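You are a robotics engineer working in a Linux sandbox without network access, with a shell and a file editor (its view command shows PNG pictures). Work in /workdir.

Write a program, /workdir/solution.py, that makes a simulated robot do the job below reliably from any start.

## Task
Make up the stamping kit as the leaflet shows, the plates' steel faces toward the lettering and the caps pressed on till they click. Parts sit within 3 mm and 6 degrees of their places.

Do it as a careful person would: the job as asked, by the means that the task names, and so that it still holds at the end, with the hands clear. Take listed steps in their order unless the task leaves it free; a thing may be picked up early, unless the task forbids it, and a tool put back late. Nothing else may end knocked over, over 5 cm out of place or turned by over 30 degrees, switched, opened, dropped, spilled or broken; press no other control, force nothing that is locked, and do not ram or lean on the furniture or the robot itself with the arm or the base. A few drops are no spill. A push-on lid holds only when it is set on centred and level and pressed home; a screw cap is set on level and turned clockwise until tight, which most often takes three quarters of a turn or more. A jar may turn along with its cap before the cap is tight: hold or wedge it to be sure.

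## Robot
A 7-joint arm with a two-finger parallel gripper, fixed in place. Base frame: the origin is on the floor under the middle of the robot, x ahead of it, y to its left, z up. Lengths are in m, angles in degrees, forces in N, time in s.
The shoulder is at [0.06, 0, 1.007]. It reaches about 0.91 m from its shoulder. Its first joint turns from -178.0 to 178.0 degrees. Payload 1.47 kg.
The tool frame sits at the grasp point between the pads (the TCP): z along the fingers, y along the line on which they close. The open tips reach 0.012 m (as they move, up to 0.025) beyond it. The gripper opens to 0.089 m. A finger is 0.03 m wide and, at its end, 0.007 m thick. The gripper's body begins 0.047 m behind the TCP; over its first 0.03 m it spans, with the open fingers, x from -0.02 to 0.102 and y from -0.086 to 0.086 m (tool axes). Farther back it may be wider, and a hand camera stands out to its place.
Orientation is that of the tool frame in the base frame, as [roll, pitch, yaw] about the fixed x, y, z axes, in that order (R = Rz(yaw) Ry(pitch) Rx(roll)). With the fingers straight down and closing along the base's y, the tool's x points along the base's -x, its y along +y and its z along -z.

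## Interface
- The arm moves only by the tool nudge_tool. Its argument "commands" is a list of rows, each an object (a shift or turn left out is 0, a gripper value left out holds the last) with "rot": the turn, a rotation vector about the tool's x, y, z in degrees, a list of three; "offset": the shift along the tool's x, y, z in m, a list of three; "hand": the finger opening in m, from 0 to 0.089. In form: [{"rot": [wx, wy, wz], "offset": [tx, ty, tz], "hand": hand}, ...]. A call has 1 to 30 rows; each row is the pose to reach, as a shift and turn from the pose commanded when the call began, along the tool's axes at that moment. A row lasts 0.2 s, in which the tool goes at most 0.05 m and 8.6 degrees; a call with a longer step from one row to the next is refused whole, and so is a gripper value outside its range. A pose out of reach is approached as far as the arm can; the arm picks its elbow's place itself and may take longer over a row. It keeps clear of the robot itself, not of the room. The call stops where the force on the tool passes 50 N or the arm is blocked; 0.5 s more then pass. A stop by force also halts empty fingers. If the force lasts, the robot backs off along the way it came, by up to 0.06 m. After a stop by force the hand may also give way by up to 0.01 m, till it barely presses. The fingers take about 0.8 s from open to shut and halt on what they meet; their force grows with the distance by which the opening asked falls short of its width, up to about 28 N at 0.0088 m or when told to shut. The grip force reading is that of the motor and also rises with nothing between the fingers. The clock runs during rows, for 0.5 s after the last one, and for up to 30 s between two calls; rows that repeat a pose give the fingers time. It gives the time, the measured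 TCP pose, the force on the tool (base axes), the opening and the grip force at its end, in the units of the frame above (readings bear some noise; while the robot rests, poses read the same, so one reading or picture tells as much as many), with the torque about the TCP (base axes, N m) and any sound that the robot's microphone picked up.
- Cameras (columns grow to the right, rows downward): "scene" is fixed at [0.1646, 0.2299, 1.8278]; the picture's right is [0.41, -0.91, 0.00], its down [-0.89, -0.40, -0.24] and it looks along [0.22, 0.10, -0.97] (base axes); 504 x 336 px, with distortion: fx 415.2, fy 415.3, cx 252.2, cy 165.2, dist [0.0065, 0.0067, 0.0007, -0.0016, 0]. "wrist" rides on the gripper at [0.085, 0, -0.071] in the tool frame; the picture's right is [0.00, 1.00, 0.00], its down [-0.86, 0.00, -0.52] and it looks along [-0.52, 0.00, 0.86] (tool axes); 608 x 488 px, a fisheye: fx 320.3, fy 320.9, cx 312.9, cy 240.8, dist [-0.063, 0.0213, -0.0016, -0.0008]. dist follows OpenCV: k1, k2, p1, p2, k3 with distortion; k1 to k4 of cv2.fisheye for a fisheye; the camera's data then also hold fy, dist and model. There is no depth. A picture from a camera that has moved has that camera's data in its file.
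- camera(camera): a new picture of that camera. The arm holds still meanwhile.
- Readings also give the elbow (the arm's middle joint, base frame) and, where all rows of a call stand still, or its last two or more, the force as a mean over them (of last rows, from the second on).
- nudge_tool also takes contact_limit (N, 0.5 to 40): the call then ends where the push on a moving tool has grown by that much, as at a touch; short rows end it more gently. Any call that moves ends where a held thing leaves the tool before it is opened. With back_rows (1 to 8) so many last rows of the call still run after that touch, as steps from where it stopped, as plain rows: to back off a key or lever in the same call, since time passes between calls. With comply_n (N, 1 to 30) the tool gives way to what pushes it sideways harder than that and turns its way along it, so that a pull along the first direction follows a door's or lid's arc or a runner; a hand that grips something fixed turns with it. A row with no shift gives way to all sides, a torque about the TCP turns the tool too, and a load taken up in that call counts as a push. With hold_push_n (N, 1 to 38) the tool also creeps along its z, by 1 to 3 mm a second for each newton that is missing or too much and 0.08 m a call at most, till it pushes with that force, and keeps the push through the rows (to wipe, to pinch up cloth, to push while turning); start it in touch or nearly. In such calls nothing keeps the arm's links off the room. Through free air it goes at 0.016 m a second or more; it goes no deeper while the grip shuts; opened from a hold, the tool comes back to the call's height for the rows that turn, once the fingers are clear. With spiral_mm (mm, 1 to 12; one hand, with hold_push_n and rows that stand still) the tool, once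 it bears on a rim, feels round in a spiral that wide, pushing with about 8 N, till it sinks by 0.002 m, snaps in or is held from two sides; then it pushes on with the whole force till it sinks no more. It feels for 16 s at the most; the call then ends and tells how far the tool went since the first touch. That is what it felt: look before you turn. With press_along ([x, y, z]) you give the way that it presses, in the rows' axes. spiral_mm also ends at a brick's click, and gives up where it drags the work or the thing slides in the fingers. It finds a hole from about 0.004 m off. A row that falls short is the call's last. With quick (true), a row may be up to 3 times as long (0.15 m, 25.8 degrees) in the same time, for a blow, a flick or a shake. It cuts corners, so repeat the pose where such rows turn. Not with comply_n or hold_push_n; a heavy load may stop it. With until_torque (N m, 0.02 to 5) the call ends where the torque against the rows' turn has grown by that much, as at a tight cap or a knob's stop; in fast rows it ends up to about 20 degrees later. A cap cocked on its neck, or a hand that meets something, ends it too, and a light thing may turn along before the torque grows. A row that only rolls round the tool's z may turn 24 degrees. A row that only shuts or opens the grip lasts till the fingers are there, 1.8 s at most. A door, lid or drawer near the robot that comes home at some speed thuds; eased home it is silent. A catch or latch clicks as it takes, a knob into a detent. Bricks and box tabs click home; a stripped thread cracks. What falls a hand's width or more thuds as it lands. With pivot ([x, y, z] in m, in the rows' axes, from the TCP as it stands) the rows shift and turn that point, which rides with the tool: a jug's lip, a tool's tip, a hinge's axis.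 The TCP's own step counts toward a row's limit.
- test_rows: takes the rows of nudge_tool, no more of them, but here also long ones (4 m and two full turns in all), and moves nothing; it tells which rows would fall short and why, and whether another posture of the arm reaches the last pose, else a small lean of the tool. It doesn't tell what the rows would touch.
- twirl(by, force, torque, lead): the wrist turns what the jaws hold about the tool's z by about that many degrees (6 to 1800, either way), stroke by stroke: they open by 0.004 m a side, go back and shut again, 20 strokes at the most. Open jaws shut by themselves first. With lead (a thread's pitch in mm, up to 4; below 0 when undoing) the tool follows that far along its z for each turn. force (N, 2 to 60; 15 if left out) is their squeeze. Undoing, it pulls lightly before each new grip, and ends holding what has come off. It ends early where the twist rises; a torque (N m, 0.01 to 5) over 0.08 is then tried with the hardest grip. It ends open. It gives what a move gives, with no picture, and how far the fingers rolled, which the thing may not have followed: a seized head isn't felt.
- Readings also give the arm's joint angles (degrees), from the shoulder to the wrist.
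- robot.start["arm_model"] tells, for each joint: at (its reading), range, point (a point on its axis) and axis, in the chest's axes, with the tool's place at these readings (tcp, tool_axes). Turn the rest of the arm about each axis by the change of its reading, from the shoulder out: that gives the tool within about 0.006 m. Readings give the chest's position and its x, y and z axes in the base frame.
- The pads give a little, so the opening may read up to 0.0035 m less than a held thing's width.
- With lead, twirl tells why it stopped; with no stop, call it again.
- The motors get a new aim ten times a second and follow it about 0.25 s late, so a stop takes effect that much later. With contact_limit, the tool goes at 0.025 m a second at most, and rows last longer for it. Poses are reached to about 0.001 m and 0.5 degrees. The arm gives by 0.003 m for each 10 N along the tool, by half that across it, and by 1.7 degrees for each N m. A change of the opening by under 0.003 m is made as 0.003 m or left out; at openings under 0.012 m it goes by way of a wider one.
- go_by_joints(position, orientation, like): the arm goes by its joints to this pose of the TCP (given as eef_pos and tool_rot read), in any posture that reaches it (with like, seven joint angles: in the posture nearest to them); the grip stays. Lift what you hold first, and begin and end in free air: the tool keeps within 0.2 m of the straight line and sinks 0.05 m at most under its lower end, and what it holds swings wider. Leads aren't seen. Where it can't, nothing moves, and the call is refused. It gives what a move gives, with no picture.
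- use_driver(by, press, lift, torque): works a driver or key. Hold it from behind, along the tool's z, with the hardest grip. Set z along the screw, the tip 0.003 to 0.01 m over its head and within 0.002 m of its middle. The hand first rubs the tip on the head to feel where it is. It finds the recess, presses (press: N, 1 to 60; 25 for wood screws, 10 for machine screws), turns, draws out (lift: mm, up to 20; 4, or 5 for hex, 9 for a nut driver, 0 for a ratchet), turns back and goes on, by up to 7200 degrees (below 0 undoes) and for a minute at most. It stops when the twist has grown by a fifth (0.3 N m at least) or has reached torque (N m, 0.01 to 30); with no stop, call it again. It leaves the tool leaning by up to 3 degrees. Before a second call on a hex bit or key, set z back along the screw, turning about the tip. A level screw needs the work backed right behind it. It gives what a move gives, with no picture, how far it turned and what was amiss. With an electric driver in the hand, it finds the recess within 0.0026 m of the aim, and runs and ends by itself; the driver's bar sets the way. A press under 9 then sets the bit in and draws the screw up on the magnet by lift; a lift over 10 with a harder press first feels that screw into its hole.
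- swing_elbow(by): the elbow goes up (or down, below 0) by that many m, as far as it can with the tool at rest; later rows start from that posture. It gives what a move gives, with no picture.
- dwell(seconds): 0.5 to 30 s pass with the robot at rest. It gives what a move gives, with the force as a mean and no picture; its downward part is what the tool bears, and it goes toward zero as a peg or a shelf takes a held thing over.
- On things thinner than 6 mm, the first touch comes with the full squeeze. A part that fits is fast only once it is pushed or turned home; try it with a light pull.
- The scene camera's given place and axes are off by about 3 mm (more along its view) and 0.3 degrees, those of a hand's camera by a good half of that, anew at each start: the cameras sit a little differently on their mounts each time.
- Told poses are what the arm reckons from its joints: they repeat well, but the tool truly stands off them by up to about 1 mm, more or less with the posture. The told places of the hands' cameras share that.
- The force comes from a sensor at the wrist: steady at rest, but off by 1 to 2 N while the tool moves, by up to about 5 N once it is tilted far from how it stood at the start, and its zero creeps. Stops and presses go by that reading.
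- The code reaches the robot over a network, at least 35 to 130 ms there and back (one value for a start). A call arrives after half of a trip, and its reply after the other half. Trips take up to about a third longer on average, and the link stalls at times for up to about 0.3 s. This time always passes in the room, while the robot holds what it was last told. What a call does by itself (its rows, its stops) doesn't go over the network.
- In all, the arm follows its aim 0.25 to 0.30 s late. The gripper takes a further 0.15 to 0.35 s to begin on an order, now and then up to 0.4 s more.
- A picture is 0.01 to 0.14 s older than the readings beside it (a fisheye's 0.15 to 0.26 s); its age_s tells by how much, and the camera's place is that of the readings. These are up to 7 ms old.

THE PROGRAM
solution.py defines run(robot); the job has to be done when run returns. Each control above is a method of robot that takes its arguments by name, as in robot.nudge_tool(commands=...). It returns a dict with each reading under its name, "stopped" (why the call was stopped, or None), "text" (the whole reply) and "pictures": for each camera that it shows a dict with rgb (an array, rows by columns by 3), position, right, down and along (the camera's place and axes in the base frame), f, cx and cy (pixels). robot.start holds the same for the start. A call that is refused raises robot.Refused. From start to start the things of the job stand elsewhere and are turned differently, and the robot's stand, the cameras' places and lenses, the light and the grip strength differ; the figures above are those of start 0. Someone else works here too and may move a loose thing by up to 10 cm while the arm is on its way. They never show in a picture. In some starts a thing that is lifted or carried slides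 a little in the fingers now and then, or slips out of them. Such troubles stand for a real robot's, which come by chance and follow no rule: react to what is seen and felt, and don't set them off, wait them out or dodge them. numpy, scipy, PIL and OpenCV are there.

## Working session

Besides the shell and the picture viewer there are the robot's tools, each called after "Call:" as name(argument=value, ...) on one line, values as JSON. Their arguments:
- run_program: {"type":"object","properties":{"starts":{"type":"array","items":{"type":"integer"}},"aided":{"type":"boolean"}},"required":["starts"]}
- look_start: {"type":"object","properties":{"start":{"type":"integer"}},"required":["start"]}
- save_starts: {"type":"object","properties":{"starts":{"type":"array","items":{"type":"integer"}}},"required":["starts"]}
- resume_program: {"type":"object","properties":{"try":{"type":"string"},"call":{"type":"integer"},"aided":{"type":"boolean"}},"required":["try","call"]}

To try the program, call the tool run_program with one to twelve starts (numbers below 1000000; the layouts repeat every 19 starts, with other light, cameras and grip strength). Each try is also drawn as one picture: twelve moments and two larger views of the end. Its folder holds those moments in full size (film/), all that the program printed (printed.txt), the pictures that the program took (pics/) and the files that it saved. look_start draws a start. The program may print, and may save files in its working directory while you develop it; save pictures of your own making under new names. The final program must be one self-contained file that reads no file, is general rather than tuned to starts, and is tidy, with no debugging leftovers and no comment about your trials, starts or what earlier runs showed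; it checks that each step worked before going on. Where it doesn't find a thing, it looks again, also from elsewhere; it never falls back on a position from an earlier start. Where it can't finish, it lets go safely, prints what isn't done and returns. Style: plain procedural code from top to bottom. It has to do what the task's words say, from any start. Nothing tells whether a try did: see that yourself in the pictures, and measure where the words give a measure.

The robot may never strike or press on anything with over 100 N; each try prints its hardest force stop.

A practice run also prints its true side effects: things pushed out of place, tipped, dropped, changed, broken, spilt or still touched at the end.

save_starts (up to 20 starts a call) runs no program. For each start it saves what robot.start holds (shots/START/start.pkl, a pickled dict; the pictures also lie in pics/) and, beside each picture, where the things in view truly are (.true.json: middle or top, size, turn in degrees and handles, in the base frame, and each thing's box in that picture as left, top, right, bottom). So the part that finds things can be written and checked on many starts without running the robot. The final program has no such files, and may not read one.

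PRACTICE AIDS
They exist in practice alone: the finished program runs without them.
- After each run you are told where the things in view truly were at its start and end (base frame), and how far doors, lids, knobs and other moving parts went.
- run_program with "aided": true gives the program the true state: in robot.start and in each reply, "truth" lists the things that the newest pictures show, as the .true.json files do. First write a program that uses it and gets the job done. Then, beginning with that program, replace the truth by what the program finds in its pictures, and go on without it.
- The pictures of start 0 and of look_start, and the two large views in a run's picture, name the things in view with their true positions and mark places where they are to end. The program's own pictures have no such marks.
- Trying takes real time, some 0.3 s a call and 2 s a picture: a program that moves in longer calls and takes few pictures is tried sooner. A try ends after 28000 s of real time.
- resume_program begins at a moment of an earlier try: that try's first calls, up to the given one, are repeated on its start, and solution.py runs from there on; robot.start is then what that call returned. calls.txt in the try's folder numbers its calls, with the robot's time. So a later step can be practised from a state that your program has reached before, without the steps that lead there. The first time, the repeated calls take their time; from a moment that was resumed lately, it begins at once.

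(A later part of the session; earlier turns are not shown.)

```bash
cd /workdir; cat src/a_head.py src/b_see.py
```

```text
"""Makes up the stamping kit: finds the parts with the hand camera and sets them into the caddy."""
from itertools import islice

import cv2
import numpy as np
from scipy import ndimage
from scipy.spatial.transform import Rotation

UP = np.array([0.0, 0.0, 1.0])
TIP = 0.0245            # reach of the nearly shut finger tips beyond the TCP
PAD = 0.016             # half of a finger's width
WIDE = 0.089            # full opening
SPARES = ((0.015, 0), (0.009, 2))           # how much wider than a part the fingers open, and what that costs a plan
CAMERA = np.array([0.085, 0.0, -0.070])     # hand camera in the tool frame
CAMERA_AXIS = np.array([-0.517, 0.0, 0.856])

# Sizes of the kit's things. Round parts: sections of (colour, [(height, radius), ...]); None is the part's own colour.
TABLE_HEIGHTS = (0.75, 0.71, 0.79, 0.67, 0.83)      # where the search for the table top begins
CADDY = np.array([0.304, 0.160, 0.030])
DEPTH = 0.016           # of the caddy's holes and slots
LEAFLET = np.array([0.420, 0.003, 0.297])
LEAFLET_LEAN = 30.0
MAT = 0.008
RACK = np.array([0.150, 0.038, 0.014])      # the piece of the rack round one slot
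MATS = np.array([[0.250, 0.190, MAT], [0.200, 0.190, MAT]])
FLAT = {"plate": np.array([0.125, 0.003, 0.074]), "scraper": np.array([0.080, 0.002, 0.050])}
BAND = 0.011            # a plate's y axis points to its coloured back; over the steel face there is a coloured band
FLIPS = np.array([np.diag(signs) for signs in ((1, 1, 1), (-1, -1, 1), (1, -1, -1), (-1, 1, -1))], float)
ROUND = {
    "barrel": [(None, [(0, 0.0156), (0.0012, 0.0168), (0.0327, 0.0169)]), ("steel", [(0.0327, 0.0171), (0.040, 0.0156)])],
    "head": [(None, [(0, 0.0106), (0.0012, 0.0115), (0.0105, 0.0115)]),
             (None, [(0.0105, 0.0135), (0.0195, 0.0136), (0.0235, 0.0117), (0.026, 0.006)])],
    "cap": [(None, [(0, 0.0173), (0.0012, 0.0181), (0.028, 0.0181)])],
    "polish": [(None, [(0, 0.0105), (0.002, 0.0133), (0.0264, 0.0133), (0.031, 0.010), (0.0317, 0.007)]),
               ("black", [(0.0317, 0.0076), (0.058, 0.0076)])],
}

# The leaflet's steps in order: kind, colour and place in the caddy's frame (x to the holes' end, lettering on -y).
KIT = [("barrel", "teal", 0.0241, 0.042), ("barrel", "purple", 0.0743, 0.042), ("barrel", "pink", 0.1243, 0.042),
       ("head", "rose", 0.0241, 0.042), ("head", "rose", 0.0743, 0.042), ("head", "rose", 0.1243, 0.042),
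       ("cap", "white", 0.0241, 0.042), ("cap", "white", 0.0743, 0.042), ("cap", "white", 0.1243, 0.042),
       ("polish", "white", 0.0043, -0.042), ("polish", "gold", 0.0454, -0.042),
       ("polish", "red", 0.0864, -0.042), ("polish", "green", 0.1274, -0.042),
       ("plate", "blue", -0.075, 0.060), ("plate", "gold", -0.075, 0.028), ("plate", "red", -0.075, -0.0043),
       ("scraper", "orange", -0.090, -0.0466)]
OPENING = {"barrel": 0.0183, "polish": 0.0148, "plate": (0.0641, 0.0026), "scraper": (0.0416, 0.002)}

# For each kind: how high it sits over the holes' floor, how far it sinks in, and for seating a round one the height of
# the finger tips over its foot and its width there.
SEATING = {"barrel": (0, DEPTH, 0.020, 0.034), "head": (0.030, 0.010, 0.0115, 0.027), "cap": (0.032, 0.023, 0.008, 0.036),
           "polish": (0, DEPTH, 0.036, 0.015), "plate": (0, DEPTH), "scraper": (0, DEPTH)}
# Heights and widths at which a round part can be held at any angle.
WAISTS = {"barrel": [(0.019, 0.034)], "head": [(0.0143, 0.027)], "cap": [(0.015, 0.036)],
          "polish": [(0.018, 0.027), (0.046, 0.015)]}
# The hand behind the fingers as boxes (centre, size) in the tool frame: palm, body, plug, camera, strut and wrist.
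HAND = [((0, 0, -0.065), (0.048, 0.104, 0.036)), ((0, 0, -0.130), (0.080, 0.104, 0.100)),
        ((-0.046, 0, -0.101), (0.032, 0.050, 0.046)), ((0.091, 0, -0.083), (0.042, 0.034, 0.040)),
        ((0.060, 0, -0.112), (0.060, 0.030, 0.040)), ((0, 0, -0.260), (0.130, 0.130, 0.160))]
JOINTS = np.array([[-170, -110, -170, 12, -160, -80, -152], [170, 110, 170, 170, 160, 165, 152]])   # working range

# Colours as log(red/green), log(blue/green), log(brightness); then the spreads: along a direction (degrees) of the
# first two, across it, and of the brightness.
COLOURS = {
    "table": (0.22, -0.39, 4.85, -62, 0.060, 0.020, 0.30),
    "mat": (0.08, 0.12, 4.95, 70, 0.035, 0.020, 0.30),
    "caddy": (0.25, -0.22, 4.55, -48, 0.090, 0.022, 0.28),
    "black": (0.12, -0.04, 3.50, -65, 0.130, 0.070, 0.28),
    "grey": (0.04, -0.06, 4.40, -55, 0.055, 0.025, 0.30),
    "white": (0.05, -0.08, 5.25, -55, 0.055, 0.022, 0.28),
    "rose": (0.22, -0.08, 5.20, -30, 0.055, 0.035, 0.25),
    "pink": (0.60, 0.15, 4.70, -70, 0.100, 0.085, 0.28),
    "teal": (-0.72, 0.03, 4.40, 3, 0.280, 0.050, 0.30),
    "purple": (0.47, 0.67, 4.35, 55, 0.200, 0.060, 0.30),
    "red": (1.20, 0.18, 4.25, 17, 0.270, 0.130, 0.30),
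    "green": (-0.47, -0.47, 4.15, 42, 0.250, 0.080, 0.30),
    "gold": (0.36, -1.50, 4.60, -88, 0.400, 0.070, 0.35),
    "blue": (-0.33, 0.67, 4.40, -55, 0.200, 0.090, 0.30),
    "orange": (0.82, -0.80, 4.70, -65, 0.180, 0.060, 0.30),
}

CELL = 0.004            # of the grid on which the table is mapped
GRID = np.dstack(np.meshgrid(np.arange(-0.3, 1.2, CELL), np.arange(-1.0, 1.2, CELL), indexing="ij"))

arm = {}        # the robot, its model and its last readings
world = {}      # what has been seen: caddy, leaflet, mats, parts, walls


# ---------------------------------------------------------------- geometry

def unit(v):
    return v / np.maximum(np.linalg.norm(v, axis=-1, keepdims=True), 1e-12)


def turn(axes, angles):
    return Rotation.from_euler(axes, angles, degrees=True).as_matrix()


def bearing(v):
    return np.degrees(np.arctan2(v[..., 1], v[..., 0]))


def angle(a, b):
    return np.degrees(np.arccos(np.clip(np.sum(a * b, -1), -1, 1)))


def tool_frame(heading, lean=0.0):
    """Fingers down with the camera on the side of heading; lean swings the tips toward that side."""
    return turn("yz", np.stack(np.broadcast_arrays(-lean, heading), -1)) @ np.diag([1.0, -1.0, -1.0])


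def turn_between(a, b):
    """The turn from frame a to frame b as a rotation vector on a's axes, in degrees."""
    return Rotation.from_matrix(np.swapaxes(a, -1, -2) @ b).as_rotvec(degrees=True)


def combinations(*choices):
    return np.array(np.meshgrid(*choices, indexing="ij"), float).reshape(len(choices), -1)


def block(p, R, size, **more):
    return {"p": np.array(p, float), "R": R, "size": np.array(size, float), **more}


def box(p, R, size, colour):
    return block(p, R, size, sections=[(corners(size), colour)])


def corners(size):
    return (np.indices((2, 2, 2)).reshape(3, -1).T - 0.5) * size


def placed(thing, points):
    return thing["p"] + points @ thing["R"].T


def foot(part):
    """The height of a part's lowest point."""
    return min(placed(part, points)[:, 2].min() for points, _ in part["sections"])


def tilt(part):
    return angle(part["R"][:, 2], UP)


def ring(radius, height, count=32):
    a = np.arange(count) * 2 * np.pi / count
    return np.c_[radius * np.cos(a), radius * np.sin(a), np.full(count, height)]


def new_part(kind, colour, p, R):
    """A part with its outline as convex sections, each a point cloud with a colour."""
    if kind in FLAT:
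        return dict(box(p, R, FLAT[kind], colour), kind=kind, colour=colour)
    height, radius = np.max([point for _, profile in ROUND[kind] for point in profile], 0)
    sections = [(np.vstack([ring(r, h - height / 2) for h, r in profile]), own or colour) for own, profile in ROUND[kind]]
    return block(p, R, [2 * radius, 2 * radius, height], kind=kind, colour=colour, sections=sections)


def name_of(part):
    return part["kind"], part["colour"]


def known_parts():
    return world["parts"] + list(world["set"].values())


def new_caddy(p, R):
    sections = [(corners(CADDY), "caddy")]
    for kind, _, x, y in KIT:
        if kind in OPENING:
            rim = corners([*OPENING[kind], 0])[::2] * 2 if kind in FLAT else ring(OPENING[kind], 0)
            sections.append((rim + [x, y, CADDY[2] / 2], "dark"))
    return block(p, R, CADDY, sections=sections)


def tip_reach(gap):
    return -0.030 + np.sqrt(0.055 ** 2 - (gap / 2 - 0.009) ** 2)


def finger_blocks(gap):
    """Pads, their backings and the links of both fingers, in the tool frame."""
    g, tip = gap / 2, tip_reach(gap)
    blocks = []
    for side in (1, -1):
        blocks.append(block([0, side * (g + 0.0037), tip - 0.020], np.eye(3), [2 * PAD, 0.0074, 0.040]))
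        blocks.append(block([0, side * (g + 0.011), tip - 0.033], np.eye(3), [0.016, 0.007, 0.034]))
        knuckle, root = np.array([0, side * (g + 0.016), tip - 0.044]), np.array([0, side * 0.040, -0.062])
        blocks.append(block(knuckle, np.eye(3), [0.030, 0.022, 0.020]))
        blocks.append(block((knuckle + root) / 2 + [0, side * 0.010, -0.006], np.eye(3), [0.030, 0.040, 0.030]))
    return blocks


def spacing(thing, places):
    """Signed distance of places (x, y) from the footprint of a thing."""
    R, size = thing["R"], thing["size"]
    way = unit(R[:2, 2] if thing.get("kind") in ROUND and abs(R[2, 2]) < 0.999 else R[:2, 0])
    axes = np.array([way, [-way[1], way[0]]]).T
    beyond = abs((places - thing["p"][:2]) @ axes) - abs(axes.T @ R[:2]) @ size / 2
    return np.linalg.norm(np.maximum(beyond, 0), axis=-1) + np.minimum(beyond.max(-1), 0)


def hidden(points, eye, things):
    """Which points have one of the things' boxes between them and the eye."""
    covered, things = np.zeros(len(points), bool), list(things)
    if len(things) and len(points):
        frames, half = np.array([t["R"] for t in things]), np.array([t["size"] for t in things])[:, None] / 2
        start = (eye - np.array([t["p"] for t in things]))[:, None] @ frames
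        way = (points - eye) @ frames + 1e-12
        near, far = (-half - start) / way, (half - start) / way
        enter, leave = np.minimum(near, far).max(2), np.maximum(near, far).min(2)
        covered = ((enter < leave) & (enter < 0.985) & (leave > 0)).any(0)
    return covered


# ---------------------------------------------------------------- pictures

def project(view, points):
    d = (points - view["eye"]) @ view["axes"].T
    r = np.hypot(d[..., 0], d[..., 1]) + 1e-12
    t = np.minimum(np.arctan2(r, d[..., 2]), 1.4)
    return d[..., :2] * (t * np.polyval(view["lens"], t * t) / r)[..., None] * view["f"] + view["centre"]


def sample(image, pixels):
    """An image's values between its pixels; one that is kept in bytes gives shares from 0 to 1."""
    flat = pixels.reshape(len(pixels), -1, 2).astype(np.float32)
    values = cv2.remap(image, flat, None, cv2.INTER_LINEAR).reshape(pixels.shape[:-1] + image.shape[2:])
    return values / np.float32(255) if image.dtype == np.uint8 else values


def features(x):
    return np.stack([np.log(x[..., 0] / x[..., 1]), np.log(x[..., 2] / x[..., 1]), np.log(x.mean(-1))], -1)


def classify(rgb, clipped):
    """How likely each pixel shows each colour. A clipped channel counts as bright as the colour would have it."""
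    x, bright, likely = features(rgb + 10), clipped.any(2), {}
    lit, cut = rgb[bright] + 10, clipped[bright]
    for name, (u, v, light, way, along, across, spread) in COLOURS.items():
        hue = np.exp([u, 0, v])
        x[bright] = features(lit + cut * (hue * (lit / hue).max(1, keepdims=True) - lit))
        miss = (x - np.float32([u, v, light])) @ np.float32(turn("z", way) / [along, across, spread])
        likely[name] = (1 + (miss ** 2).sum(2) / 6) ** -4.5 / (along * across * spread) ** 0.5
    total = sum(likely.values()) + 1e-3
    likely["white"] += clipped.min(2) * total
    likely["rose"] += 0.3 * likely["caddy"]
    likely["ground"] = likely["table"] + likely["mat"]
    likely["steel"] = likely["white"] + likely["grey"] + likely["black"]
    return {name: np.uint8(255 * np.minimum(value / total, 1) + 0.5) for name, value in likely.items()}


def balance(rgb, gain, tint):
    """Channel gains that give the table and the mats their usual brightness and, with tint, their usual colour."""
    pixels = rgb[::4, ::4].reshape(-1, 3)
    usual = np.array([COLOURS["table"][:3], COLOURS["mat"][:3]])
    for width in (0.08, 0.06, 0.04, 0.03, 0.03, 0.02, 0.02) if tint else (0.03, 0.03):
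        miss = features(pixels * gain + 10)[:, None] - usual
        weight = np.exp(-0.5 * ((miss / [width, width, 0.5]) ** 2).sum(2)) * [1, 4]
        u, v, light = (miss * weight[..., None]).sum((0, 1)) / (weight.sum() + 100)
        gain = gain * np.exp(-light - tint * np.array([u, 0, v]))
    return gain


def remount(view):
    """Sets the view's camera as it truly sits on the hand."""
    view["eye"] = view["told"][0] + view["R"] @ world["mount"][:3]
    view["axes"] = view["told"][1:] @ Rotation.from_rotvec(view["R"] @ world["mount"][3:]).as_matrix().T


def new_view(picture, p, R, gap):
    """A picture of the hand camera with its balanced colours, their classes and the pixels that the hand leaves free."""
    view = {"told": np.array([picture[name] for name in ("position", "right", "down", "along")], float), "p": p, "R": R,
            "f": np.array([picture["f"], picture["fy"]]), "centre": np.array([picture["cx"], picture["cy"]]),
            "lens": np.r_[np.array(picture["dist"])[3::-1], 1.0]}
    remount(view)
    raw = cv2.GaussianBlur(picture["rgb"].astype(np.float32), (0, 0), 0.7)
    rows, columns = np.indices(raw.shape[:2]) - view["centre"][::-1, None, None]
    free = 255 * np.uint8((np.hypot(rows, columns) < 1.02 * view["f"][0]) & (rows < 0.57 * view["f"][1]))
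    for piece in finger_blocks(gap):
        outline = project(view, p + placed(piece, corners(piece["size"])) @ R.T)
        cv2.fillConvexPoly(free, cv2.convexHull(outline.round().astype(np.int32)), 0)
    view["free"] = cv2.erode(free, np.ones((5, 5)), borderValue=0)
    usable = (view["free"] > 0) & (raw.max(2) < 245)
    gain = balance(raw * usable[..., None], world.get("gain", np.ones(3)), "gain" not in world)
    world.setdefault("gain", gain)
    rgb = raw * gain.astype(np.float32)
    view["image"] = np.dstack([rgb.mean(2), 2 * (rgb[..., ::2] - rgb[..., 1:2])])
    view["is"] = classify(rgb, np.clip((raw - 240) / 10, 0, 1))
    return view


def hulls(view, thing):
    """Each section's silhouette as a loop of points in space, the nearest section first."""
    found = []
    for points, colour in thing["sections"]:
        points = placed(thing, points)
        ahead = unit(unit(points - view["eye"]).mean(0))
        right = unit(np.cross([0.36, 0.48, 0.8], ahead))
        d = (points - view["eye"]) @ np.array([right, np.cross(ahead, right), ahead]).T
        order = cv2.convexHull(np.float32(1000 * d[:, :2] / np.maximum(d[:, 2:], 1e-3)), returnPoints=False)[:, 0]
        found.append((np.linalg.norm(points.mean(0) - view["eye"]), points[order], colour))
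    return [entry[1:] for entry in sorted(found, key=lambda entry: entry[0])]


def outline(view, thing):
    """Points along the visible edges of a thing, with their directions and the colour on their inner side."""
    if "edges" in thing:
        return [(placed(thing, thing["edges"][0]), thing["edges"][1] @ thing["R"].T, "dark")]
    loops, edges = hulls(view, thing), []
    for k, (loop, colour) in enumerate(loops):
        way = np.roll(loop, -1, 0) - loop
        counts = np.ceil(np.linalg.norm(way, axis=1) / (0.004 if colour != "caddy" else 0.008)).astype(int)
        side = np.repeat(np.arange(len(loop)), counts)
        share = (np.arange(len(side)) - (np.cumsum(counts) - counts)[side] + 0.5) / counts[side]
        points, keep = loop[side] + share[:, None] * way[side], np.ones(len(side), bool)
        for j, (other, other_colour) in enumerate(loops):
            if "kind" in thing and (j < k or (j > k and other_colour == colour)):
                walls = unit(np.cross(other - view["eye"], np.roll(other, -1, 0) - other))
                keep &= ((points - view["eye"]) @ walls.T).min(1) < -0.0001
        edges.append((points[keep], unit(way[side][keep]), colour))
    return edges


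def find_edges(view, points, ways, colour, reach):
    """Searches across each edge point; gives pixels per metre along the search, the edge's offset and its weight."""
    pixels = project(view, points + 1e-4 * np.vstack([np.zeros(3), np.eye(3)])[:, None])
    slope = (pixels[1:] - pixels[0]).transpose(1, 2, 0) / 1e-4
    along = unit((slope @ ways[..., None])[..., 0])
    outward = along[:, ::-1] * [1, -1]
    steps = np.arange(-reach - 3, reach + 3.1, 0.5)
    line = pixels[0][:, None] + steps[:, None] * outward[:, None]
    image = (sample(view["image"], line + 0.7 * along[:, None]) + sample(view["image"], line - 0.7 * along[:, None])) / 2
    jump = image[:, 8:-4] - image[:, 4:-8]
    level = (image[:, 8:-4, 0] + image[:, 4:-8, 0]) / 2 + 30
    if colour == "dark":
        strength, fitting = np.maximum(jump[..., 0], 0), np.ones_like(level)
    else:
        own, ground = (ndimage.uniform_filter1d(sample(view["is"][name], line), 5, axis=1) for name in (colour, "ground"))
        strength = np.linalg.norm(jump, axis=2)
        fitting = own[:, 2:-10] - own[:, 10:-2]
        fitting += (ground[:, 10:-2] - ground[:, 2:-10]) * (0.1 + 0.4 * abs(own[:, :-12]) ** 0.25)
        fitting = np.clip(fitting + 0.1, 0.02, 1)
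    steps, rows = steps[6:-6], np.arange(len(points))
    merit = np.sqrt(strength / level) * fitting * (1 - 0.3 * (steps / reach) ** 2)
    best = np.clip(merit.argmax(1), 2, len(steps) - 3)
    best += strength[rows[:, None], best[:, None] + [-1, 0, 1]].argmax(1) - 1
    a, b, c = strength[rows[:, None], best[:, None] + [-1, 0, 1]].T
    offset = steps[best] + 0.5 * np.clip(0.5 * (a - c) / np.minimum(a - 2 * b + c, -1e-6), -1, 1)
    weight = np.clip(b / level[rows, best] / 0.12 - 0.2, 0, 1) * np.minimum(2 * fitting[rows, best], 1)
    return (outward[:, None] @ slope)[:, 0], offset, weight, sample(view["free"], pixels[0]) > 0.99


def measure(view, thing, reach, others=()):
    """A row for each visible edge point of a thing: the point, the pixels per metre across it, its offset and weight."""
    rows = [np.zeros((0, 8))]
    for points, ways, colour in outline(view, thing):
        if len(points):
            slope, offset, weight, free = find_edges(view, points, ways, colour, reach)
            rows.append(np.c_[points, slope, offset, weight][(free | ("edges" in thing)) & ~hidden(points, view["eye"], others)])
    return np.vstack(rows)


def solve(slopes, offsets, weights, spreads, x, reach):
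    """The step from x that best explains the offsets, with little regard for those that don't agree with the rest."""
    stiffness, step = 1 / (spreads + 1e-7) ** 2, np.zeros(len(x))
    for scale in (0.6, 0.4, 0.25, 0.2):
        weight = weights / (1 + ((offsets - slopes @ step) / (scale * reach + 0.2)) ** 2)
        step = np.linalg.solve(slopes.T * weight @ slopes + np.diag(stiffness), slopes.T * weight @ offsets - stiffness * x)
    return step


def fit(thing, views, slack, reaches, others=()):
    """Moves a copy of the thing onto its edges in the views. slack: likely shifts (m) and turns (deg) on its own axes.

    The copy's "match" is the share of its visible outline that lies on an edge, "seen" the count of visible points."""
    moved, x = dict(thing), np.zeros(6)
    for reach in reaches:
        rows = np.vstack([measure(view, moved, reach, others) for view in views])
        if len(rows) < 8:
            return dict(moved, match=0.0, seen=0)
        slopes = np.c_[rows[:, 3:6] @ thing["R"], np.cross(rows[:, :3] - moved["p"], rows[:, 3:6]) @ thing["R"]]
        step = solve(slopes, rows[:, 6], rows[:, 7], slack * np.repeat([1, np.pi / 180], 3), x, reach)
        x += step
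        moved.update(p=thing["p"] + thing["R"] @ x[:3], R=thing["R"] @ Rotation.from_rotvec(x[3:]).as_matrix(),
                     match=np.mean(rows[:, 7] * np.exp(-((rows[:, 6] - slopes @ step) / (0.5 * reach)) ** 2)), seen=len(rows))
    return moved


def finger_edges():
    """Points along the outline of the open fingers, and their directions, in the tool frame."""
    g = WIDE / 2 - 0.0001
    lines = [((0.0101, g, 0.00844), (-0.0119, g, 0.00844)), ((-0.0145, g, 0.0045), (-0.0145, g, -0.0245)),
             ((0.0136, g + 0.0057, 0.00996), (0.0136, g + 0.0033, 0.00996)),
             ((0.0151, g + 0.0075, -0.0045), (0.0151, g + 0.0075, 0.0055)),
             ((0.0071, g + 0.0145, -0.0225), (0.0071, g + 0.0145, -0.0085))]
    points = np.vstack([np.linspace(a, b, 10) for a, b in lines])
    ways = -np.repeat([unit(np.subtract(b, a)) for a, b in lines], 10, 0)
    return np.vstack([points, points * [1, -1, 1]]), np.vstack([ways, ways * [-1, 1, -1]])


def calibrate(views, reaches, caddy=None):
    """Finds how the camera sits on the hand from the open fingers and, if given, the caddy, whose pose it refines."""
    spreads = np.r_[np.full(3, 0.0017), np.full(3, 0.003), np.ones(4)]
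    for reach in reaches:
        rows = []
        for view in views:
            fingers = {"p": view["p"], "R": view["R"], "edges": finger_edges()}
            for thing, weight in [(fingers, 15 / len(views))] + [(caddy, 1)] * bool(caddy):
                points, slope, offsets, weights = np.split(measure(view, thing, reach), [3, 6, 7], 1)
                own = np.c_[slope, np.cross(points - thing["p"], slope)[:, 2]] * (thing is caddy)
                rows.append(np.c_[-slope @ view["R"], np.cross(slope, points - view["eye"]) @ view["R"], own, offsets, weights * weight])
        rows = np.vstack(rows)
        step = solve(rows[:, :10], rows[:, 10], rows[:, 11], spreads, np.r_[world["mount"], np.zeros(4)], reach)
        world["mount"] = world["mount"] + step[:6]
        for view in views:
            remount(view)
        if caddy:
            caddy.update(p=caddy["p"] + step[6:9], R=turn("z", np.degrees(step[9])) @ caddy["R"])
```

```bash
cd /workdir; cat src/e_move.py src/f_job.py
```

```text
# ---------------------------------------------------------------- moving and looking

def note(reply):
    """Keeps the readings of a reply, and notices a click or the loss of the held part."""
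    arm.update(p=np.array(reply["eef_pos"], float), R=turn("xyz", reply["tool_rot"]), gap=reply["finger_gap"],
               force=reply["ft_force"][2], stopped=reply["stopped"])
    arm["clicked"] |= any(word in str(reply.get("heard")) for word in ("snap", "click"))
    if arm["held"] and arm["gap"] < 0.4 * arm["width"]:
        world["parts"].append(arm["taken"])
        arm["held"], world["stale"] = None, True


def nudge(rows, **options):
    note(arm["robot"].nudge_tool(commands=rows, **options))


def grip(gap):
    nudge([{"hand": float(min(gap, WIDE))}])


def follow(points, frames, step=0.04, **options):
    """Leads the tool through the poses in rows that are short enough; False if it was stopped."""
    left = list(zip(points, frames))
    for _ in range(12):
        rows, p, R = [], arm["p"], arm["R"]
        while left and len(rows) < 30 and np.linalg.norm(turn_between(arm["R"], R)) < 150:
            spin = turn_between(R, left[0][1])
            share = 1 / max(1, np.ceil(max(np.linalg.norm(left[0][0] - p) / step, np.linalg.norm(spin) / 7.5)))
            p, R = p + share * (left[0][0] - p), R @ Rotation.from_rotvec(share * spin, degrees=True).as_matrix()
            rows.append({"offset": ((p - arm["p"]) @ arm["R"]).tolist(), "rot": turn_between(arm["R"], R).tolist()})
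            left = left[1:] if share == 1 else left
        nudge(rows, **options)
        if arm["stopped"] or not left:
            break
    return not arm["stopped"]


def move(p, R=None, **options):
    return follow([p], [arm["R"] if R is None else R], **options)


def back_off(way):
    move(arm["p"] - way * arm["R"][:, 2], step=0.02)


def push(force, count, way=np.zeros(3)):
    """Presses downward with that force for that many rows, while going along the way."""
    rows = [{"offset": (share * way @ arm["R"]).tolist()} for share in np.linspace(0, 1, count)]
    nudge(rows, hold_push_n=force, press_along=(-UP @ arm["R"]).tolist())


def is_at(p, R, shift, degrees):
    return np.linalg.norm(arm["p"] - p) < shift and np.linalg.norm(turn_between(arm["R"], R)) < degrees


def settle(p, R):
    """Takes out the small error with which a move ends."""
    for _ in range(3):
        if is_at(p, R, 0.0003, 0.3) or not move(p, R):
            break


def swing_to(p, R):
    """Goes by the joints to a pose in free air, into the posture with the elbow up."""
    try:
        note(arm["robot"].go_by_joints(position=list(p), like=postures(p[None], R[None])[0][0].tolist(),
                                       orientation=Rotation.from_matrix(R).as_euler("xyz", degrees=True).tolist()))
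    except arm["robot"].Refused:
        return False
    return True


def travel(p, R, gap=None):
    """Goes to a pose over the things, changing the opening on the way; False if it didn't get there as it set out."""
    held = arm["held"]
    points, frames = plan_route(p, R, arm["gap"] if gap is None else gap)
    if gap is not None and abs(gap - arm["gap"]) > 0.002:
        if not is_at(points[0], frames[0], 0.003, 3) and not move(points[0]):
            return False
        grip(gap)
    if not follow([*points, p], [*frames, R]):
        return False
    if not is_at(p, R, 0.008, 4):
        high = max(p[2], world["table"] + 0.3) * UP
        if move(arm["p"] * [1, 1, 0] + high) and swing_to(p * [1, 1, 0] + high, R):
            move(p, R)
        if not is_at(p, R, 0.008, 4) and arm["held"] is held:
            world["missed"].append((p, R))
    return is_at(p, R, 0.008, 4) and arm["held"] is held


def carried():
    """The held part where it is now."""
    return dict(arm["held"], p=arm["p"] + arm["R"] @ arm["held"]["p"], R=arm["R"] @ arm["held"]["R"])


def look():
    """A view from where the hand is, once it is still; the held part is blanked out, except in "unblanked"."""
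    nudge([{}, {}])
    view = new_view(arm["robot"].camera(camera="wrist")["pictures"]["wrist"], arm["p"], arm["R"], arm["gap"])
    view["unblanked"] = view["free"].copy()
    if arm["held"]:
        for points, _ in arm["held"]["sections"]:
            pixels = project(view, placed(carried(), points * 1.08))
            cv2.fillConvexPoly(view["free"], cv2.convexHull(pixels.round().astype(np.int32)), 0)
    return view


def look_closely(thing, count, reach=0.2, views=()):
    """Adds that many views of a thing, each from a side that differs from the earlier ones."""
    heading, height, roll, far = combinations(range(0, 360, 15), (48, 58, 70), (0, 25, -25, 50, -50), (1, 1.3))
    frames = tool_frame(heading, height - 59) @ Rotation.from_rotvec(np.radians(roll)[:, None] * CAMERA_AXIS).as_matrix()
    backs = -frames @ CAMERA_AXIS
    eyes = thing["p"] + (reach * far)[:, None] * backs
    points = eyes - frames @ CAMERA
    cost = judge(points, frames, WIDE, solids(), 0.02, (0,)) + abs(roll) / 25 + (height - 48) / 12 + 6 * (far - 1)
    spots = placed(thing, corners(thing["size"]) * [0.5, 0.5, 0.6] + [0, 0, 0.15 * thing["size"][2]])
    for k in np.flatnonzero(cost < np.inf):
        cost[k] += 6 * hidden(spots, eyes[k], solids(thing)).mean()
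    normal = thing["R"][:, 1] * (thing.get("kind") in FLAT)
    cost += 10 * np.clip(0.45 - abs(backs @ normal), 0, 1)
    views, wanted = list(views), len(views) + count
    for _ in range(count + 2):
        earlier = [unit(view["eye"] - thing["p"]) for view in views]
        alike = sum(np.clip(70 - angle(backs, back), 0, 70) ** 2 / 300 + 4 * (backs @ normal * (back @ normal) > 0) for back in earlier)
        k = np.argmin(cost + alike + np.linalg.norm(turn_between(arm["R"], frames), axis=1) / 300)
        if len(views) < wanted and cost[k] < np.inf:
            cost[k] = np.inf
            if travel(points[k], frames[k], WIDE):
                views.append(look())
    return views


def overlook(azimuth, radius, lean):
    """The pose high over the table from which the camera surveys it."""
    return arm["shoulder"] + turn("z", azimuth) @ [radius, 0, 0.07], tool_frame(azimuth, lean)


def first_look():
    """Calibrates the camera by the fingers and finds roughly where the caddy and the leaflet stand."""
    grip(WIDE)
    move(np.r_[arm["p"][:2], max(arm["p"][2], arm["shoulder"][2] + 0.11)])
    views = []
    for azimuth, radius, lean in ((15, 0.42, 40), (-10, 0.36, 30), (40, 0.32, 25), (-40, 0.32, 25), (70, 0.3, 25)):
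        pose = overlook(azimuth, radius, lean)
        if swing_to(*pose) or move(*pose):
            views.append(look())
            calibrate(views, (12, 8, 5, 3, 2, 2))
        if len(views) > 1 and any(read_fixtures(views, height) for height in TABLE_HEIGHTS[:2 * len(views) - 3]):
            return True
    return False


def survey():
    """Looks the table over from many places, each time from slightly other ones, and builds the world anew."""
    middle = bearing(world["caddy"]["p"] - arm["shoulder"]) + (0, 6, -6)[world["surveys"] % 3]
    places = [(middle + a, 0.42, 40) for a in (-36, -12, 12, 36)] + [(middle + a, 0.30, 22) for a in (42, 14, -14, -42)]
    far = [look() for place in places if travel(*overlook(*place), WIDE)]
    world["surveys"] += 1
    if len(far) < 3 or not read_fixtures(far, world["table"]):
        return False
    find_mats(far)
    near = look_closely(world["caddy"], 3, 0.28)
    blank_leaflet(near)
    if not world["set"]:
        calibrate(far + near, (4, 3, 2, 2), world["caddy"])
        world["table"] = world["caddy"]["p"][2] - CADDY[2] / 2
    caddy = dict(world["caddy"], p=np.r_[world["caddy"]["p"][:2], world["table"] + CADDY[2] / 2])
    move_caddy(fit(caddy, near + far, [0.003, 0.003, 0, 0, 0, 1], (4, 2, 2), world["set"].values()))
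    read_parts(far + near)
    if len(known_parts()) < len(KIT):
        more = [view for mat in world["mats"] for view in look_closely(mat, 3, 0.28)]
        blank_leaflet(more)
        read_parts(far + near + more)
    world["stale"] = False
    return True


# ---------------------------------------------------------------- the job

def seat_of(k, stance=np.eye(3)):
    """The part of a step as it is to stand or, turned by the stance, as it may stand there in between."""
    kind, colour, x, y = KIT[k]
    seat = new_part(kind, colour, placed(world["caddy"], np.array([x, y, CADDY[2] / 2 - DEPTH])), world["caddy"]["R"] @ stance)
    if kind in ("head", "cap"):
        seat["p"][:2] = world["set"][k % 3]["p"][:2]
    seat["p"][2] += SEATING[kind][0] + abs(stance[2]) @ seat["size"] / 2
    seat["p"] -= 0.035 * stance[0, 0] * stance[2, 0] * world["caddy"]["R"][:, 0]     # aslant, its low corner goes to the slot's end
    return seat


def is_seated(part, k, shift=0.004):
    """Whether a part's middle and top are where they belong, and a plate faces the right way."""
    seat, top = seat_of(k), part["size"] * UP / 2
    facing = part["kind"] != "plate" or angle(part["R"][:, 1], seat["R"][:, 1]) < 10
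    off = max(np.linalg.norm(part["p"] - seat["p"]), 0.9 * np.linalg.norm(placed(part, top) - placed(seat, top)))
    return facing and off < shift


def forget(part):
    world["parts"] = [other for other in world["parts"] if other is not part]


def near_parts(part, reach):
    return [other for other in world["parts"] if other is not part and np.linalg.norm(other["p"] - part["p"]) < reach]


def vanished(part, views):
    """Whether the views show the bare ground through the place where the part was."""
    spots = placed(part, (corners([0.3, 0.3, 0.3]) + [0, 0, 0.2 * (part["kind"] in FLAT)]) * part["size"])
    bare = []
    for view in views:
        pixels = project(view, spots)
        visible = (sample(view["free"], pixels) > 0.99) & ~hidden(spots, view["eye"], solids(part))
        bare += list(sample(view["is"]["ground"], pixels)[visible])
    return len(bare) > 5 and np.mean(bare) > 0.75


def pose_of(part, views):
    """The part fitted anew to the views, and let down on the table, mat, rack or caddy if it is nearly there."""
    if part["kind"] in FLAT:
        found = pose_flat(part, [part["p"]], views, solids(part))
    else:
        found = pose_round(part["kind"], part["colour"], part["p"], views, solids(part))
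    above = min(foot(found) - world["table"] - np.array([0, MAT, MAT + RACK[2], CADDY[2]]), key=abs)
    return dict(found, p=found["p"] - UP * above * (abs(above) < 0.003))


def examine(part, wary):
    """Measures a part and its neighbours from close by; False if it is not there or, when wary, a neighbour is gone."""
    views = look_closely(part, 2)
    if not views or (wary and any(vanished(other, views) for other in near_parts(part, 0.16))):
        return False
    found = pose_of(part, views)
    if found["match"] < 0.6 or tilt(found) > 5:
        views = look_closely(found if found["match"] > 0.3 else part, 1, views=views)
        found = pose_of(part, views)
    if found["match"] < 0.4:
        world["doubts"].append((name_of(part), part["p"]))
    if found["match"] < 0.3 or is_double(found, part):
        return False
    part.update(found)
    for other in near_parts(part, 0.085):
        found = pose_of(other, views)
        if found["match"] > 0.5 and found["seen"] > 40 and np.linalg.norm(found["p"] - other["p"]) < 0.015:
            other.update(found)
    return True


def locate(k, wary):
    """The part for a step, freshly measured; the table is surveyed again when things aren't where they were."""
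    for _ in range(4):
        surveyed = world["stale"] and survey()
        known, seat = [part for part in world["parts"] if name_of(part) == KIT[k][:2]], seat_of(k)
        if known:
            part = min(known, key=lambda part: tilt(part) / 90 - part["match"] + part.get("tries", 0) / 4
                       - 9 * (np.linalg.norm(part["p"] - seat["p"]) < 0.025))
            if examine(part, wary and not surveyed):
                return part
        wary, world["stale"] = False, True
    return None


def drift(part, view):
    """How far the view shows a part to lie off its known place, on the level; None if it isn't there."""
    R = turn("z", bearing(arm["R"][:, 1]))
    level = dict(part, R=R, sections=[(points @ part["R"].T @ R, colour) for points, colour in part["sections"]])
    seen = fit(level, [view], [0.002, 0.001 if part["kind"] in FLAT else 0.002, 0, 0, 0, 0], (7, 4, 2, 2), solids(part))
    least = 0.45 if vanished(part, [view]) else 0.15 * (seen["seen"] > 20)
    if seen["match"] < least or np.linalg.norm(seen["p"] - part["p"]) > 0.005:
        return None
    shift = (seen["p"] - part["p"]) * (seen["match"] > 0.35)
    return shift * min(1, np.linalg.norm(shift) / 0.003)


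def straighten():
    """Sets a plate that leans in a slot upright before it is lifted, so that it doesn't wedge there."""
    part = carried()
    normal, pivot = part["R"][:, 1], np.r_[part["p"][:2], foot(part) + DEPTH / 2]
    if part["kind"] in FLAT and 0.03 < abs(normal[2]) < 0.2:
        R = Rotation.from_rotvec(normal[2] * np.cross(UP, normal)).as_matrix()
        pivot -= normal * ((pivot - part["p"]) @ normal)
        move(pivot + R @ (arm["p"] - pivot), R @ arm["R"], step=0.002)


def bite(part):
    """How far the finger tips reach over the faces of a flat part."""
    tips = (arm["p"] + TIP * arm["R"][:, 2] - part["p"]) @ part["R"]
    return min((part["size"] / 2 - abs(tips))[::2]) * (part["kind"] in FLAT)


def pick(part, p, R, opening, width):
    """Checks the part once more from just before the grasp, takes it and lifts it."""
    if not travel(p - 0.04 * R[:, 2], R, opening):
        return False
    shift, world["stale"] = drift(part, look()), True
    if shift is None:
        return False
    p, part["p"] = p + shift, part["p"] + shift
    settle(p - 0.04 * R[:, 2], R)
    if not move(p, R, step=0.01, contact_limit=6) and bite(part) > 0.009 and not by_edges(part, width):
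        p = arm["p"] - 0.002 * R[:, 2]
        move(p, R)
    if np.linalg.norm(arm["p"] - p) < 0.004:
        if by_edges(part, width):
            ahead = (tip_reach(width) - tip_reach(opening)) * R[:, 2]      # the tips come forward as they shut
            move(p + ahead + 0.003 * R[:, 2], R, step=0.002, contact_limit=2.5)
            settle(arm["p"] - ahead, R)
        grip((width - 0.01) * by_edges(part, width))
        if abs(arm["gap"] - width) < min(0.005, 0.6 * width):
            arm.update(held=dict(part, p=(part["p"] - arm["p"]) @ arm["R"] * [1, 0, 1], R=R.T @ part["R"]), taken=part, width=width)
            forget(part)
            world["stale"] = False
            straighten()
            move(arm["p"] + 0.04 * UP, step=0.01)
            if by_edges(part, width):
                grip(0)
            return bool(arm["held"])
        grip(opening)
    world["failed"].append((p, R))
    back_off(0.04)
    return False


def let_go():
    """Opens a little and draws the hand back along its fingers; gives the part as it was left."""
    part, arm["held"] = carried(), None
    grip(arm["width"] + 0.009)
    back_off(0.045)
    return part


def shun(p):
    """No part is to be put down at this place or drawn to it again."""
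    world["shunned"].append(block(p, np.eye(3), [0.04] * 3))


def put_down(p, R):
    """Lowers the held part till it touches and lets it go; a spot where it doesn't touch at that height is shunned."""
    if not travel(p + 0.03 * UP, R):
        return
    free = move(p + 0.006 * UP, R, step=0.004, contact_limit=4) and move(p - 0.008 * UP, R, step=0.002, contact_limit=3)
    if arm["held"] and not free and arm["p"][2] < p[2] + 0.012:
        part = let_go()
        world["parts"].append(dict(part, R=np.eye(3)) if tilt(part) < 20 and part["kind"] in ROUND else part)
    elif arm["held"]:
        shun(carried()["p"])
        move(p + 0.03 * UP, R, step=0.01)


def put_here():
    """Lowers the held part onto whatever is under it and lets it go."""
    move(arm["p"] * [1, 1, 0] + world["table"] * UP, step=0.004, contact_limit=4)
    if arm["held"]:
        world["parts"].append(let_go())
    world["stale"] = True


def put_aside():
    """Puts the held part down on a free spot as it is held or, failing that, where it was taken."""
    for _ in range(3):
        held = arm["held"]
        if held and held["kind"] in ROUND:
            cost, p, R = plan_putting(carried(), arm["width"], held["R"].T, -held["p"] @ held["R"])
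            if cost < np.inf:
                put_down(p, R)
    if arm["held"]:
        R = arm["taken"]["R"] @ arm["held"]["R"].T
        put_down(arm["taken"]["p"] - R @ arm["held"]["p"], R)
    if arm["held"]:
        put_here()


def drag(part):
    """Presses on a part with the shut finger tips and draws it into the open."""
    shun(part["p"])
    cost, p, R, way = plan_drag(part)
    if cost < np.inf and way.any() and travel(p + 0.02 * UP, R, 0):
        if not move(p - 0.015 * UP, R, step=0.004, contact_limit=3):
            push(5, min(int(np.linalg.norm(way) / 0.006), 30), way)
            part["p"] = part["p"] + way
            shun(part["p"])
        move(arm["p"] + 0.04 * UP, step=0.01)


def tool_at(seat, R):
    """The tool pose, turned as little as may be from R, that has the held part in its seat."""
    frame = R @ arm["held"]["R"]
    R = (seat["R"] if seat["kind"] in FLAT else turn("z", bearing(frame[:, 1]) - 90)) @ arm["held"]["R"].T
    return seat["p"] - R @ arm["held"]["p"], R


def take_aim(k):
    """From over the seat, measures the caddy, the barrel under a head or cap, and the part in the fingers.

    Once in a step it fails where the caddy should be in plain view and isn't seen at its place."""
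    view = look()
    caddy = fit(world["caddy"], [view], [0.002, 0.002, 0, 0, 0, 0.5], (7, 4, 2, 2), world["set"].values())
    if caddy["match"] > 0.36:
        move_caddy(caddy)
    elif k not in world["unsure"] and angle(arm["R"][:, 2], -UP) < 30:
        world["unsure"].append(k)
        return False
    if KIT[k][0] in ("head", "cap"):
        barrel = world["set"][k % 3]
        found = fit(barrel, [view], [0.001, 0.001, 0, 0, 0, 0], (4, 2, 2), solids(barrel))
        if found["match"] > 0.3 and is_seated(found, k % 3, 0.0025):
            barrel["p"] = found["p"]
    if arm["held"]:
        check_hold(dict(view, free=view["unblanked"]))
    return bool(arm["held"])


def check_hold(view):
    """Notes how the part has moved in the fingers; one that is held by its faces is seen only edge on."""
    part = found = carried()
    if part["kind"] in ROUND:
        found = best_match(fit(dict(part, p=part["p"] - slide * UP), [view], [0.0003, 0.0003, 0.003, 0, 0, 0], (5, 3, 2))
                           for slide in (0, 0.004, 0.008, 0.012))
        found["p"] = part["p"] + (found["p"] - part["p"]) * UP * (part["p"][2] - found["p"][2] > 0.0015)
    elif by_edges(part, arm["width"]):
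        closing = abs(arm["R"][:, 1] @ part["R"])
        found = fit(part, [view], np.r_[[0.003, 0.001, 0.003] * (1 - 0.9 * closing), 3 * closing], (10, 6, 3, 2))
    if found is not part and found["match"] > 0.3:
        arm["held"].update(p=(found["p"] - arm["p"]) @ arm["R"], R=arm["R"].T @ found["R"])


def feel_foot():
    """Touches the caddy's top with the held part, to feel how far it stands out of the fingers."""
    start, top = arm["p"], world["caddy"]["p"][2] + CADDY[2] / 2
    if not move(start + (top - 0.006 - foot(carried())) * UP, step=0.002, contact_limit=2.5) and arm["held"]:
        arm["held"]["p"] = arm["held"]["p"] + (top - foot(carried())) * UP @ arm["R"]
    move(arm["p"] + 0.02 * UP, step=0.01)


def lower_in(p, R, kind):
    """Lowers the held part to its seat, with a light push where it catches; False if it stays on the rim."""
    slid, gentle = (0.009, 0.5) if kind in FLAT else (0, 1)
    over, height = p + (SEATING[kind][1] + 0.004 + slid) * UP, np.inf
    if move(over + 0.012 * UP, R, step=0.01) and move(over, R, step=0.005, contact_limit=4):
        settle(over, R)
    if arm["held"]:
        move(p - 0.003 * UP, R, step=0.003 * gentle, contact_limit=5 * gentle)
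    while arm["held"] and p[2] + 0.003 < arm["p"][2] < height - 0.001:
        height = arm["p"][2]
        push(9 * gentle, 8)
    if arm["p"][2] > p[2] + 0.004 + slid:
        move(arm["p"] + 0.02 * UP, step=0.01)
        return False
    return bool(arm["held"])


def insert(k, R):
    """Takes the held part over its seat, lowers it in and lets it go; where it doesn't go in, it is tried nearby."""
    kind = KIT[k][0]
    stance = world["caddy"]["R"].T @ R @ arm["held"]["R"] if kind in FLAT else np.eye(3)
    for x, y in ((0, 0), (0, 0), (1, 0), (-1, 0), (0, 1), (0, -1)):
        if not arm["held"]:
            break
        p, R = tool_at(seat_of(k, stance), R)
        over = p + (SEATING[kind][1] + 0.028) * UP - 0.011 * (kind in FLAT) * world["caddy"]["R"][:, 1]
        if not travel(over, R) or not take_aim(k):
            break
        if kind in FLAT:
            feel_foot()
        if arm["held"]:
            p, R = tool_at(seat_of(k, stance), R)
            if lower_in(p + turn("z", bearing(R[:, 1])) @ [0.0013 * y, 0.0018 * x, 0], R, kind):
                let_go()
                confirm(k, stance)
                return True
    if not arm["held"]:
        world["parts"].append(dict(seat_of(k), match=0.0))      # it may have fallen into its place
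    world["stale"] = True
    return False


def confirm(k, stance):
    """Looks whether the part just let go stands in its seat. If not, or if it had to be turned up, it needs a closer look."""
    seat = seat_of(k, stance)
    found = fit(seat, [look()], [0.002, 0.002, 0, 3, 3 * (seat["kind"] in ROUND), 0], (7, 4, 2, 2), solids())
    if found["match"] > 0.25 and is_seated(found, k) and tilt(arm["taken"]) < 15:
        world["set"][k] = dict(found, R=seat["R"]) if seat["kind"] in ROUND else found
    else:
        world["parts"].append(dict(seat, match=0.0))


def press_cap(k):
    """Presses on the middle of the cap with the shut finger tips, harder and harder, until it clicks."""
    top = world["set"][k]["p"] + UP * (world["set"][k]["size"][2] / 2 + 0.002)
    heading, lean = combinations(range(0, 360, 15), (0, 10, -10, 20, -20))
    frames = tool_frame(heading, lean)
    points = top - TIP * frames[:, :, 2] + 0.014 * np.sign(lean)[:, None] * frames[:, :, 0]
    cost = judge(points + 0.01 * UP, frames, 0, solids(world["set"][k])) + abs(lean)
    best = np.argmin(cost + np.linalg.norm(turn_between(arm["R"], frames), axis=1) / 30)
    p, R = points[best], frames[best]
    if not travel(p + 0.015 * UP, R, 0):
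        return
    settle(p + 0.015 * UP, R)
    move(p - 0.006 * UP, R, step=0.005, contact_limit=4)
    depth = 0.0
    while not arm["clicked"] and arm["force"] < 40 and depth < 0.05 and arm["p"][2] > p[2] - 0.012:
        nudge([{"offset": (-0.003 * UP @ R).tolist()}] * 2)     # the arm gives, so each step adds a few newtons
        depth += 0.003
    move(arm["p"] + (depth + 0.02) * UP, step=0.01)


def do_step(k):
    """Gets one part into its seat, setting it down and taking it anew on the way if it can't be taken there as it is."""
    arm["clicked"], setbacks = False, 0
    for attempt in range(12):
        part = locate(k, attempt % 2 == 0) if setbacks < 5 else None
        if part is None:
            return False
        part["tries"] = part.get("tries", 0) + 1
        if is_seated(part, k, 0.004 + 0.002 * (part["tries"] > 3)):
            forget(part)
            world["set"][k] = part
        else:
            cost, grasp, p, R = plan_flat(part, k) if part["kind"] in FLAT else plan_round(part, k)
            if cost == np.inf:
                setbacks += 1
                if part["tries"] > 1:
                    drag(part)
            elif pick(part, *grasp):
                if p is None:
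                    setbacks += not insert(k, R)
                else:
                    put_down(p, R)
        if arm["held"]:
            put_aside()
        if k in world["set"] and KIT[k][0] == "cap":
            press_cap(k)
            if not arm["clicked"]:
                world["parts"].append(dict(world["set"].pop(k), match=0.0))
        if k in world["set"]:
            return True
    return False


def inspect():
    """Looks the kit over; a polish, plate or scraper that is no longer seen in its seat counts as loose again."""
    views = look_closely(world["caddy"], 3, 0.26)
    if views:
        move_caddy(fit(world["caddy"], views, [0.002, 0.002, 0, 0, 0, 0.5], (7, 4, 2, 2), world["set"].values()))
        for k, part in list(world["set"].items()):
            found = fit(part, views, [0.002, 0.002, 0.002, 3, 3, 1 * (part["kind"] in FLAT)], (5, 3, 2, 2), solids(part))
            if part["kind"] in ("polish", *FLAT) and (vanished(part, views) or not is_seated(found, k)):
                world["parts"].append(world["set"].pop(k))


def make_up_kit():
    """Does the leaflet's steps in order, and once more those that are left or that the last look finds undone."""
    for last in (False, True):
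        for k, (kind, *_) in enumerate(KIT):
            if k not in world["set"] and (kind not in ("head", "cap") or k - 3 in world["set"]):
                do_step(k)
        if not last:
            inspect()


def run(robot):
    arm.clear()
    world.clear()
    arm.update(robot=robot, held=None, clicked=False)
    world.update(mount=np.zeros(6), table=0.0, set={}, parts=[], rack=[], mats=[], heaps=[], surveys=0)
    world.update(shunned=[], missed=[], failed=[], doubts=[], unsure=[])    # spots, poses, grasps, sightings and steps that went amiss
    note(robot.start)
    read_arm_model(robot.start)
    if first_look() and (survey() or survey()):
        try:
            make_up_kit()
        except robot.Refused as refusal:
            print("A move was refused:", refusal)
            if arm["held"]:
                put_here()
        travel(*overlook(bearing(world["caddy"]["p"] - arm["shoulder"]), 0.36, 10))
    undone = [f"{colour} {kind}" for k, (kind, colour, _, _) in enumerate(KIT) if k not in world["set"]]
    print("Not done: " + ", ".join(undone) if undone else "The kit is made up.")
```

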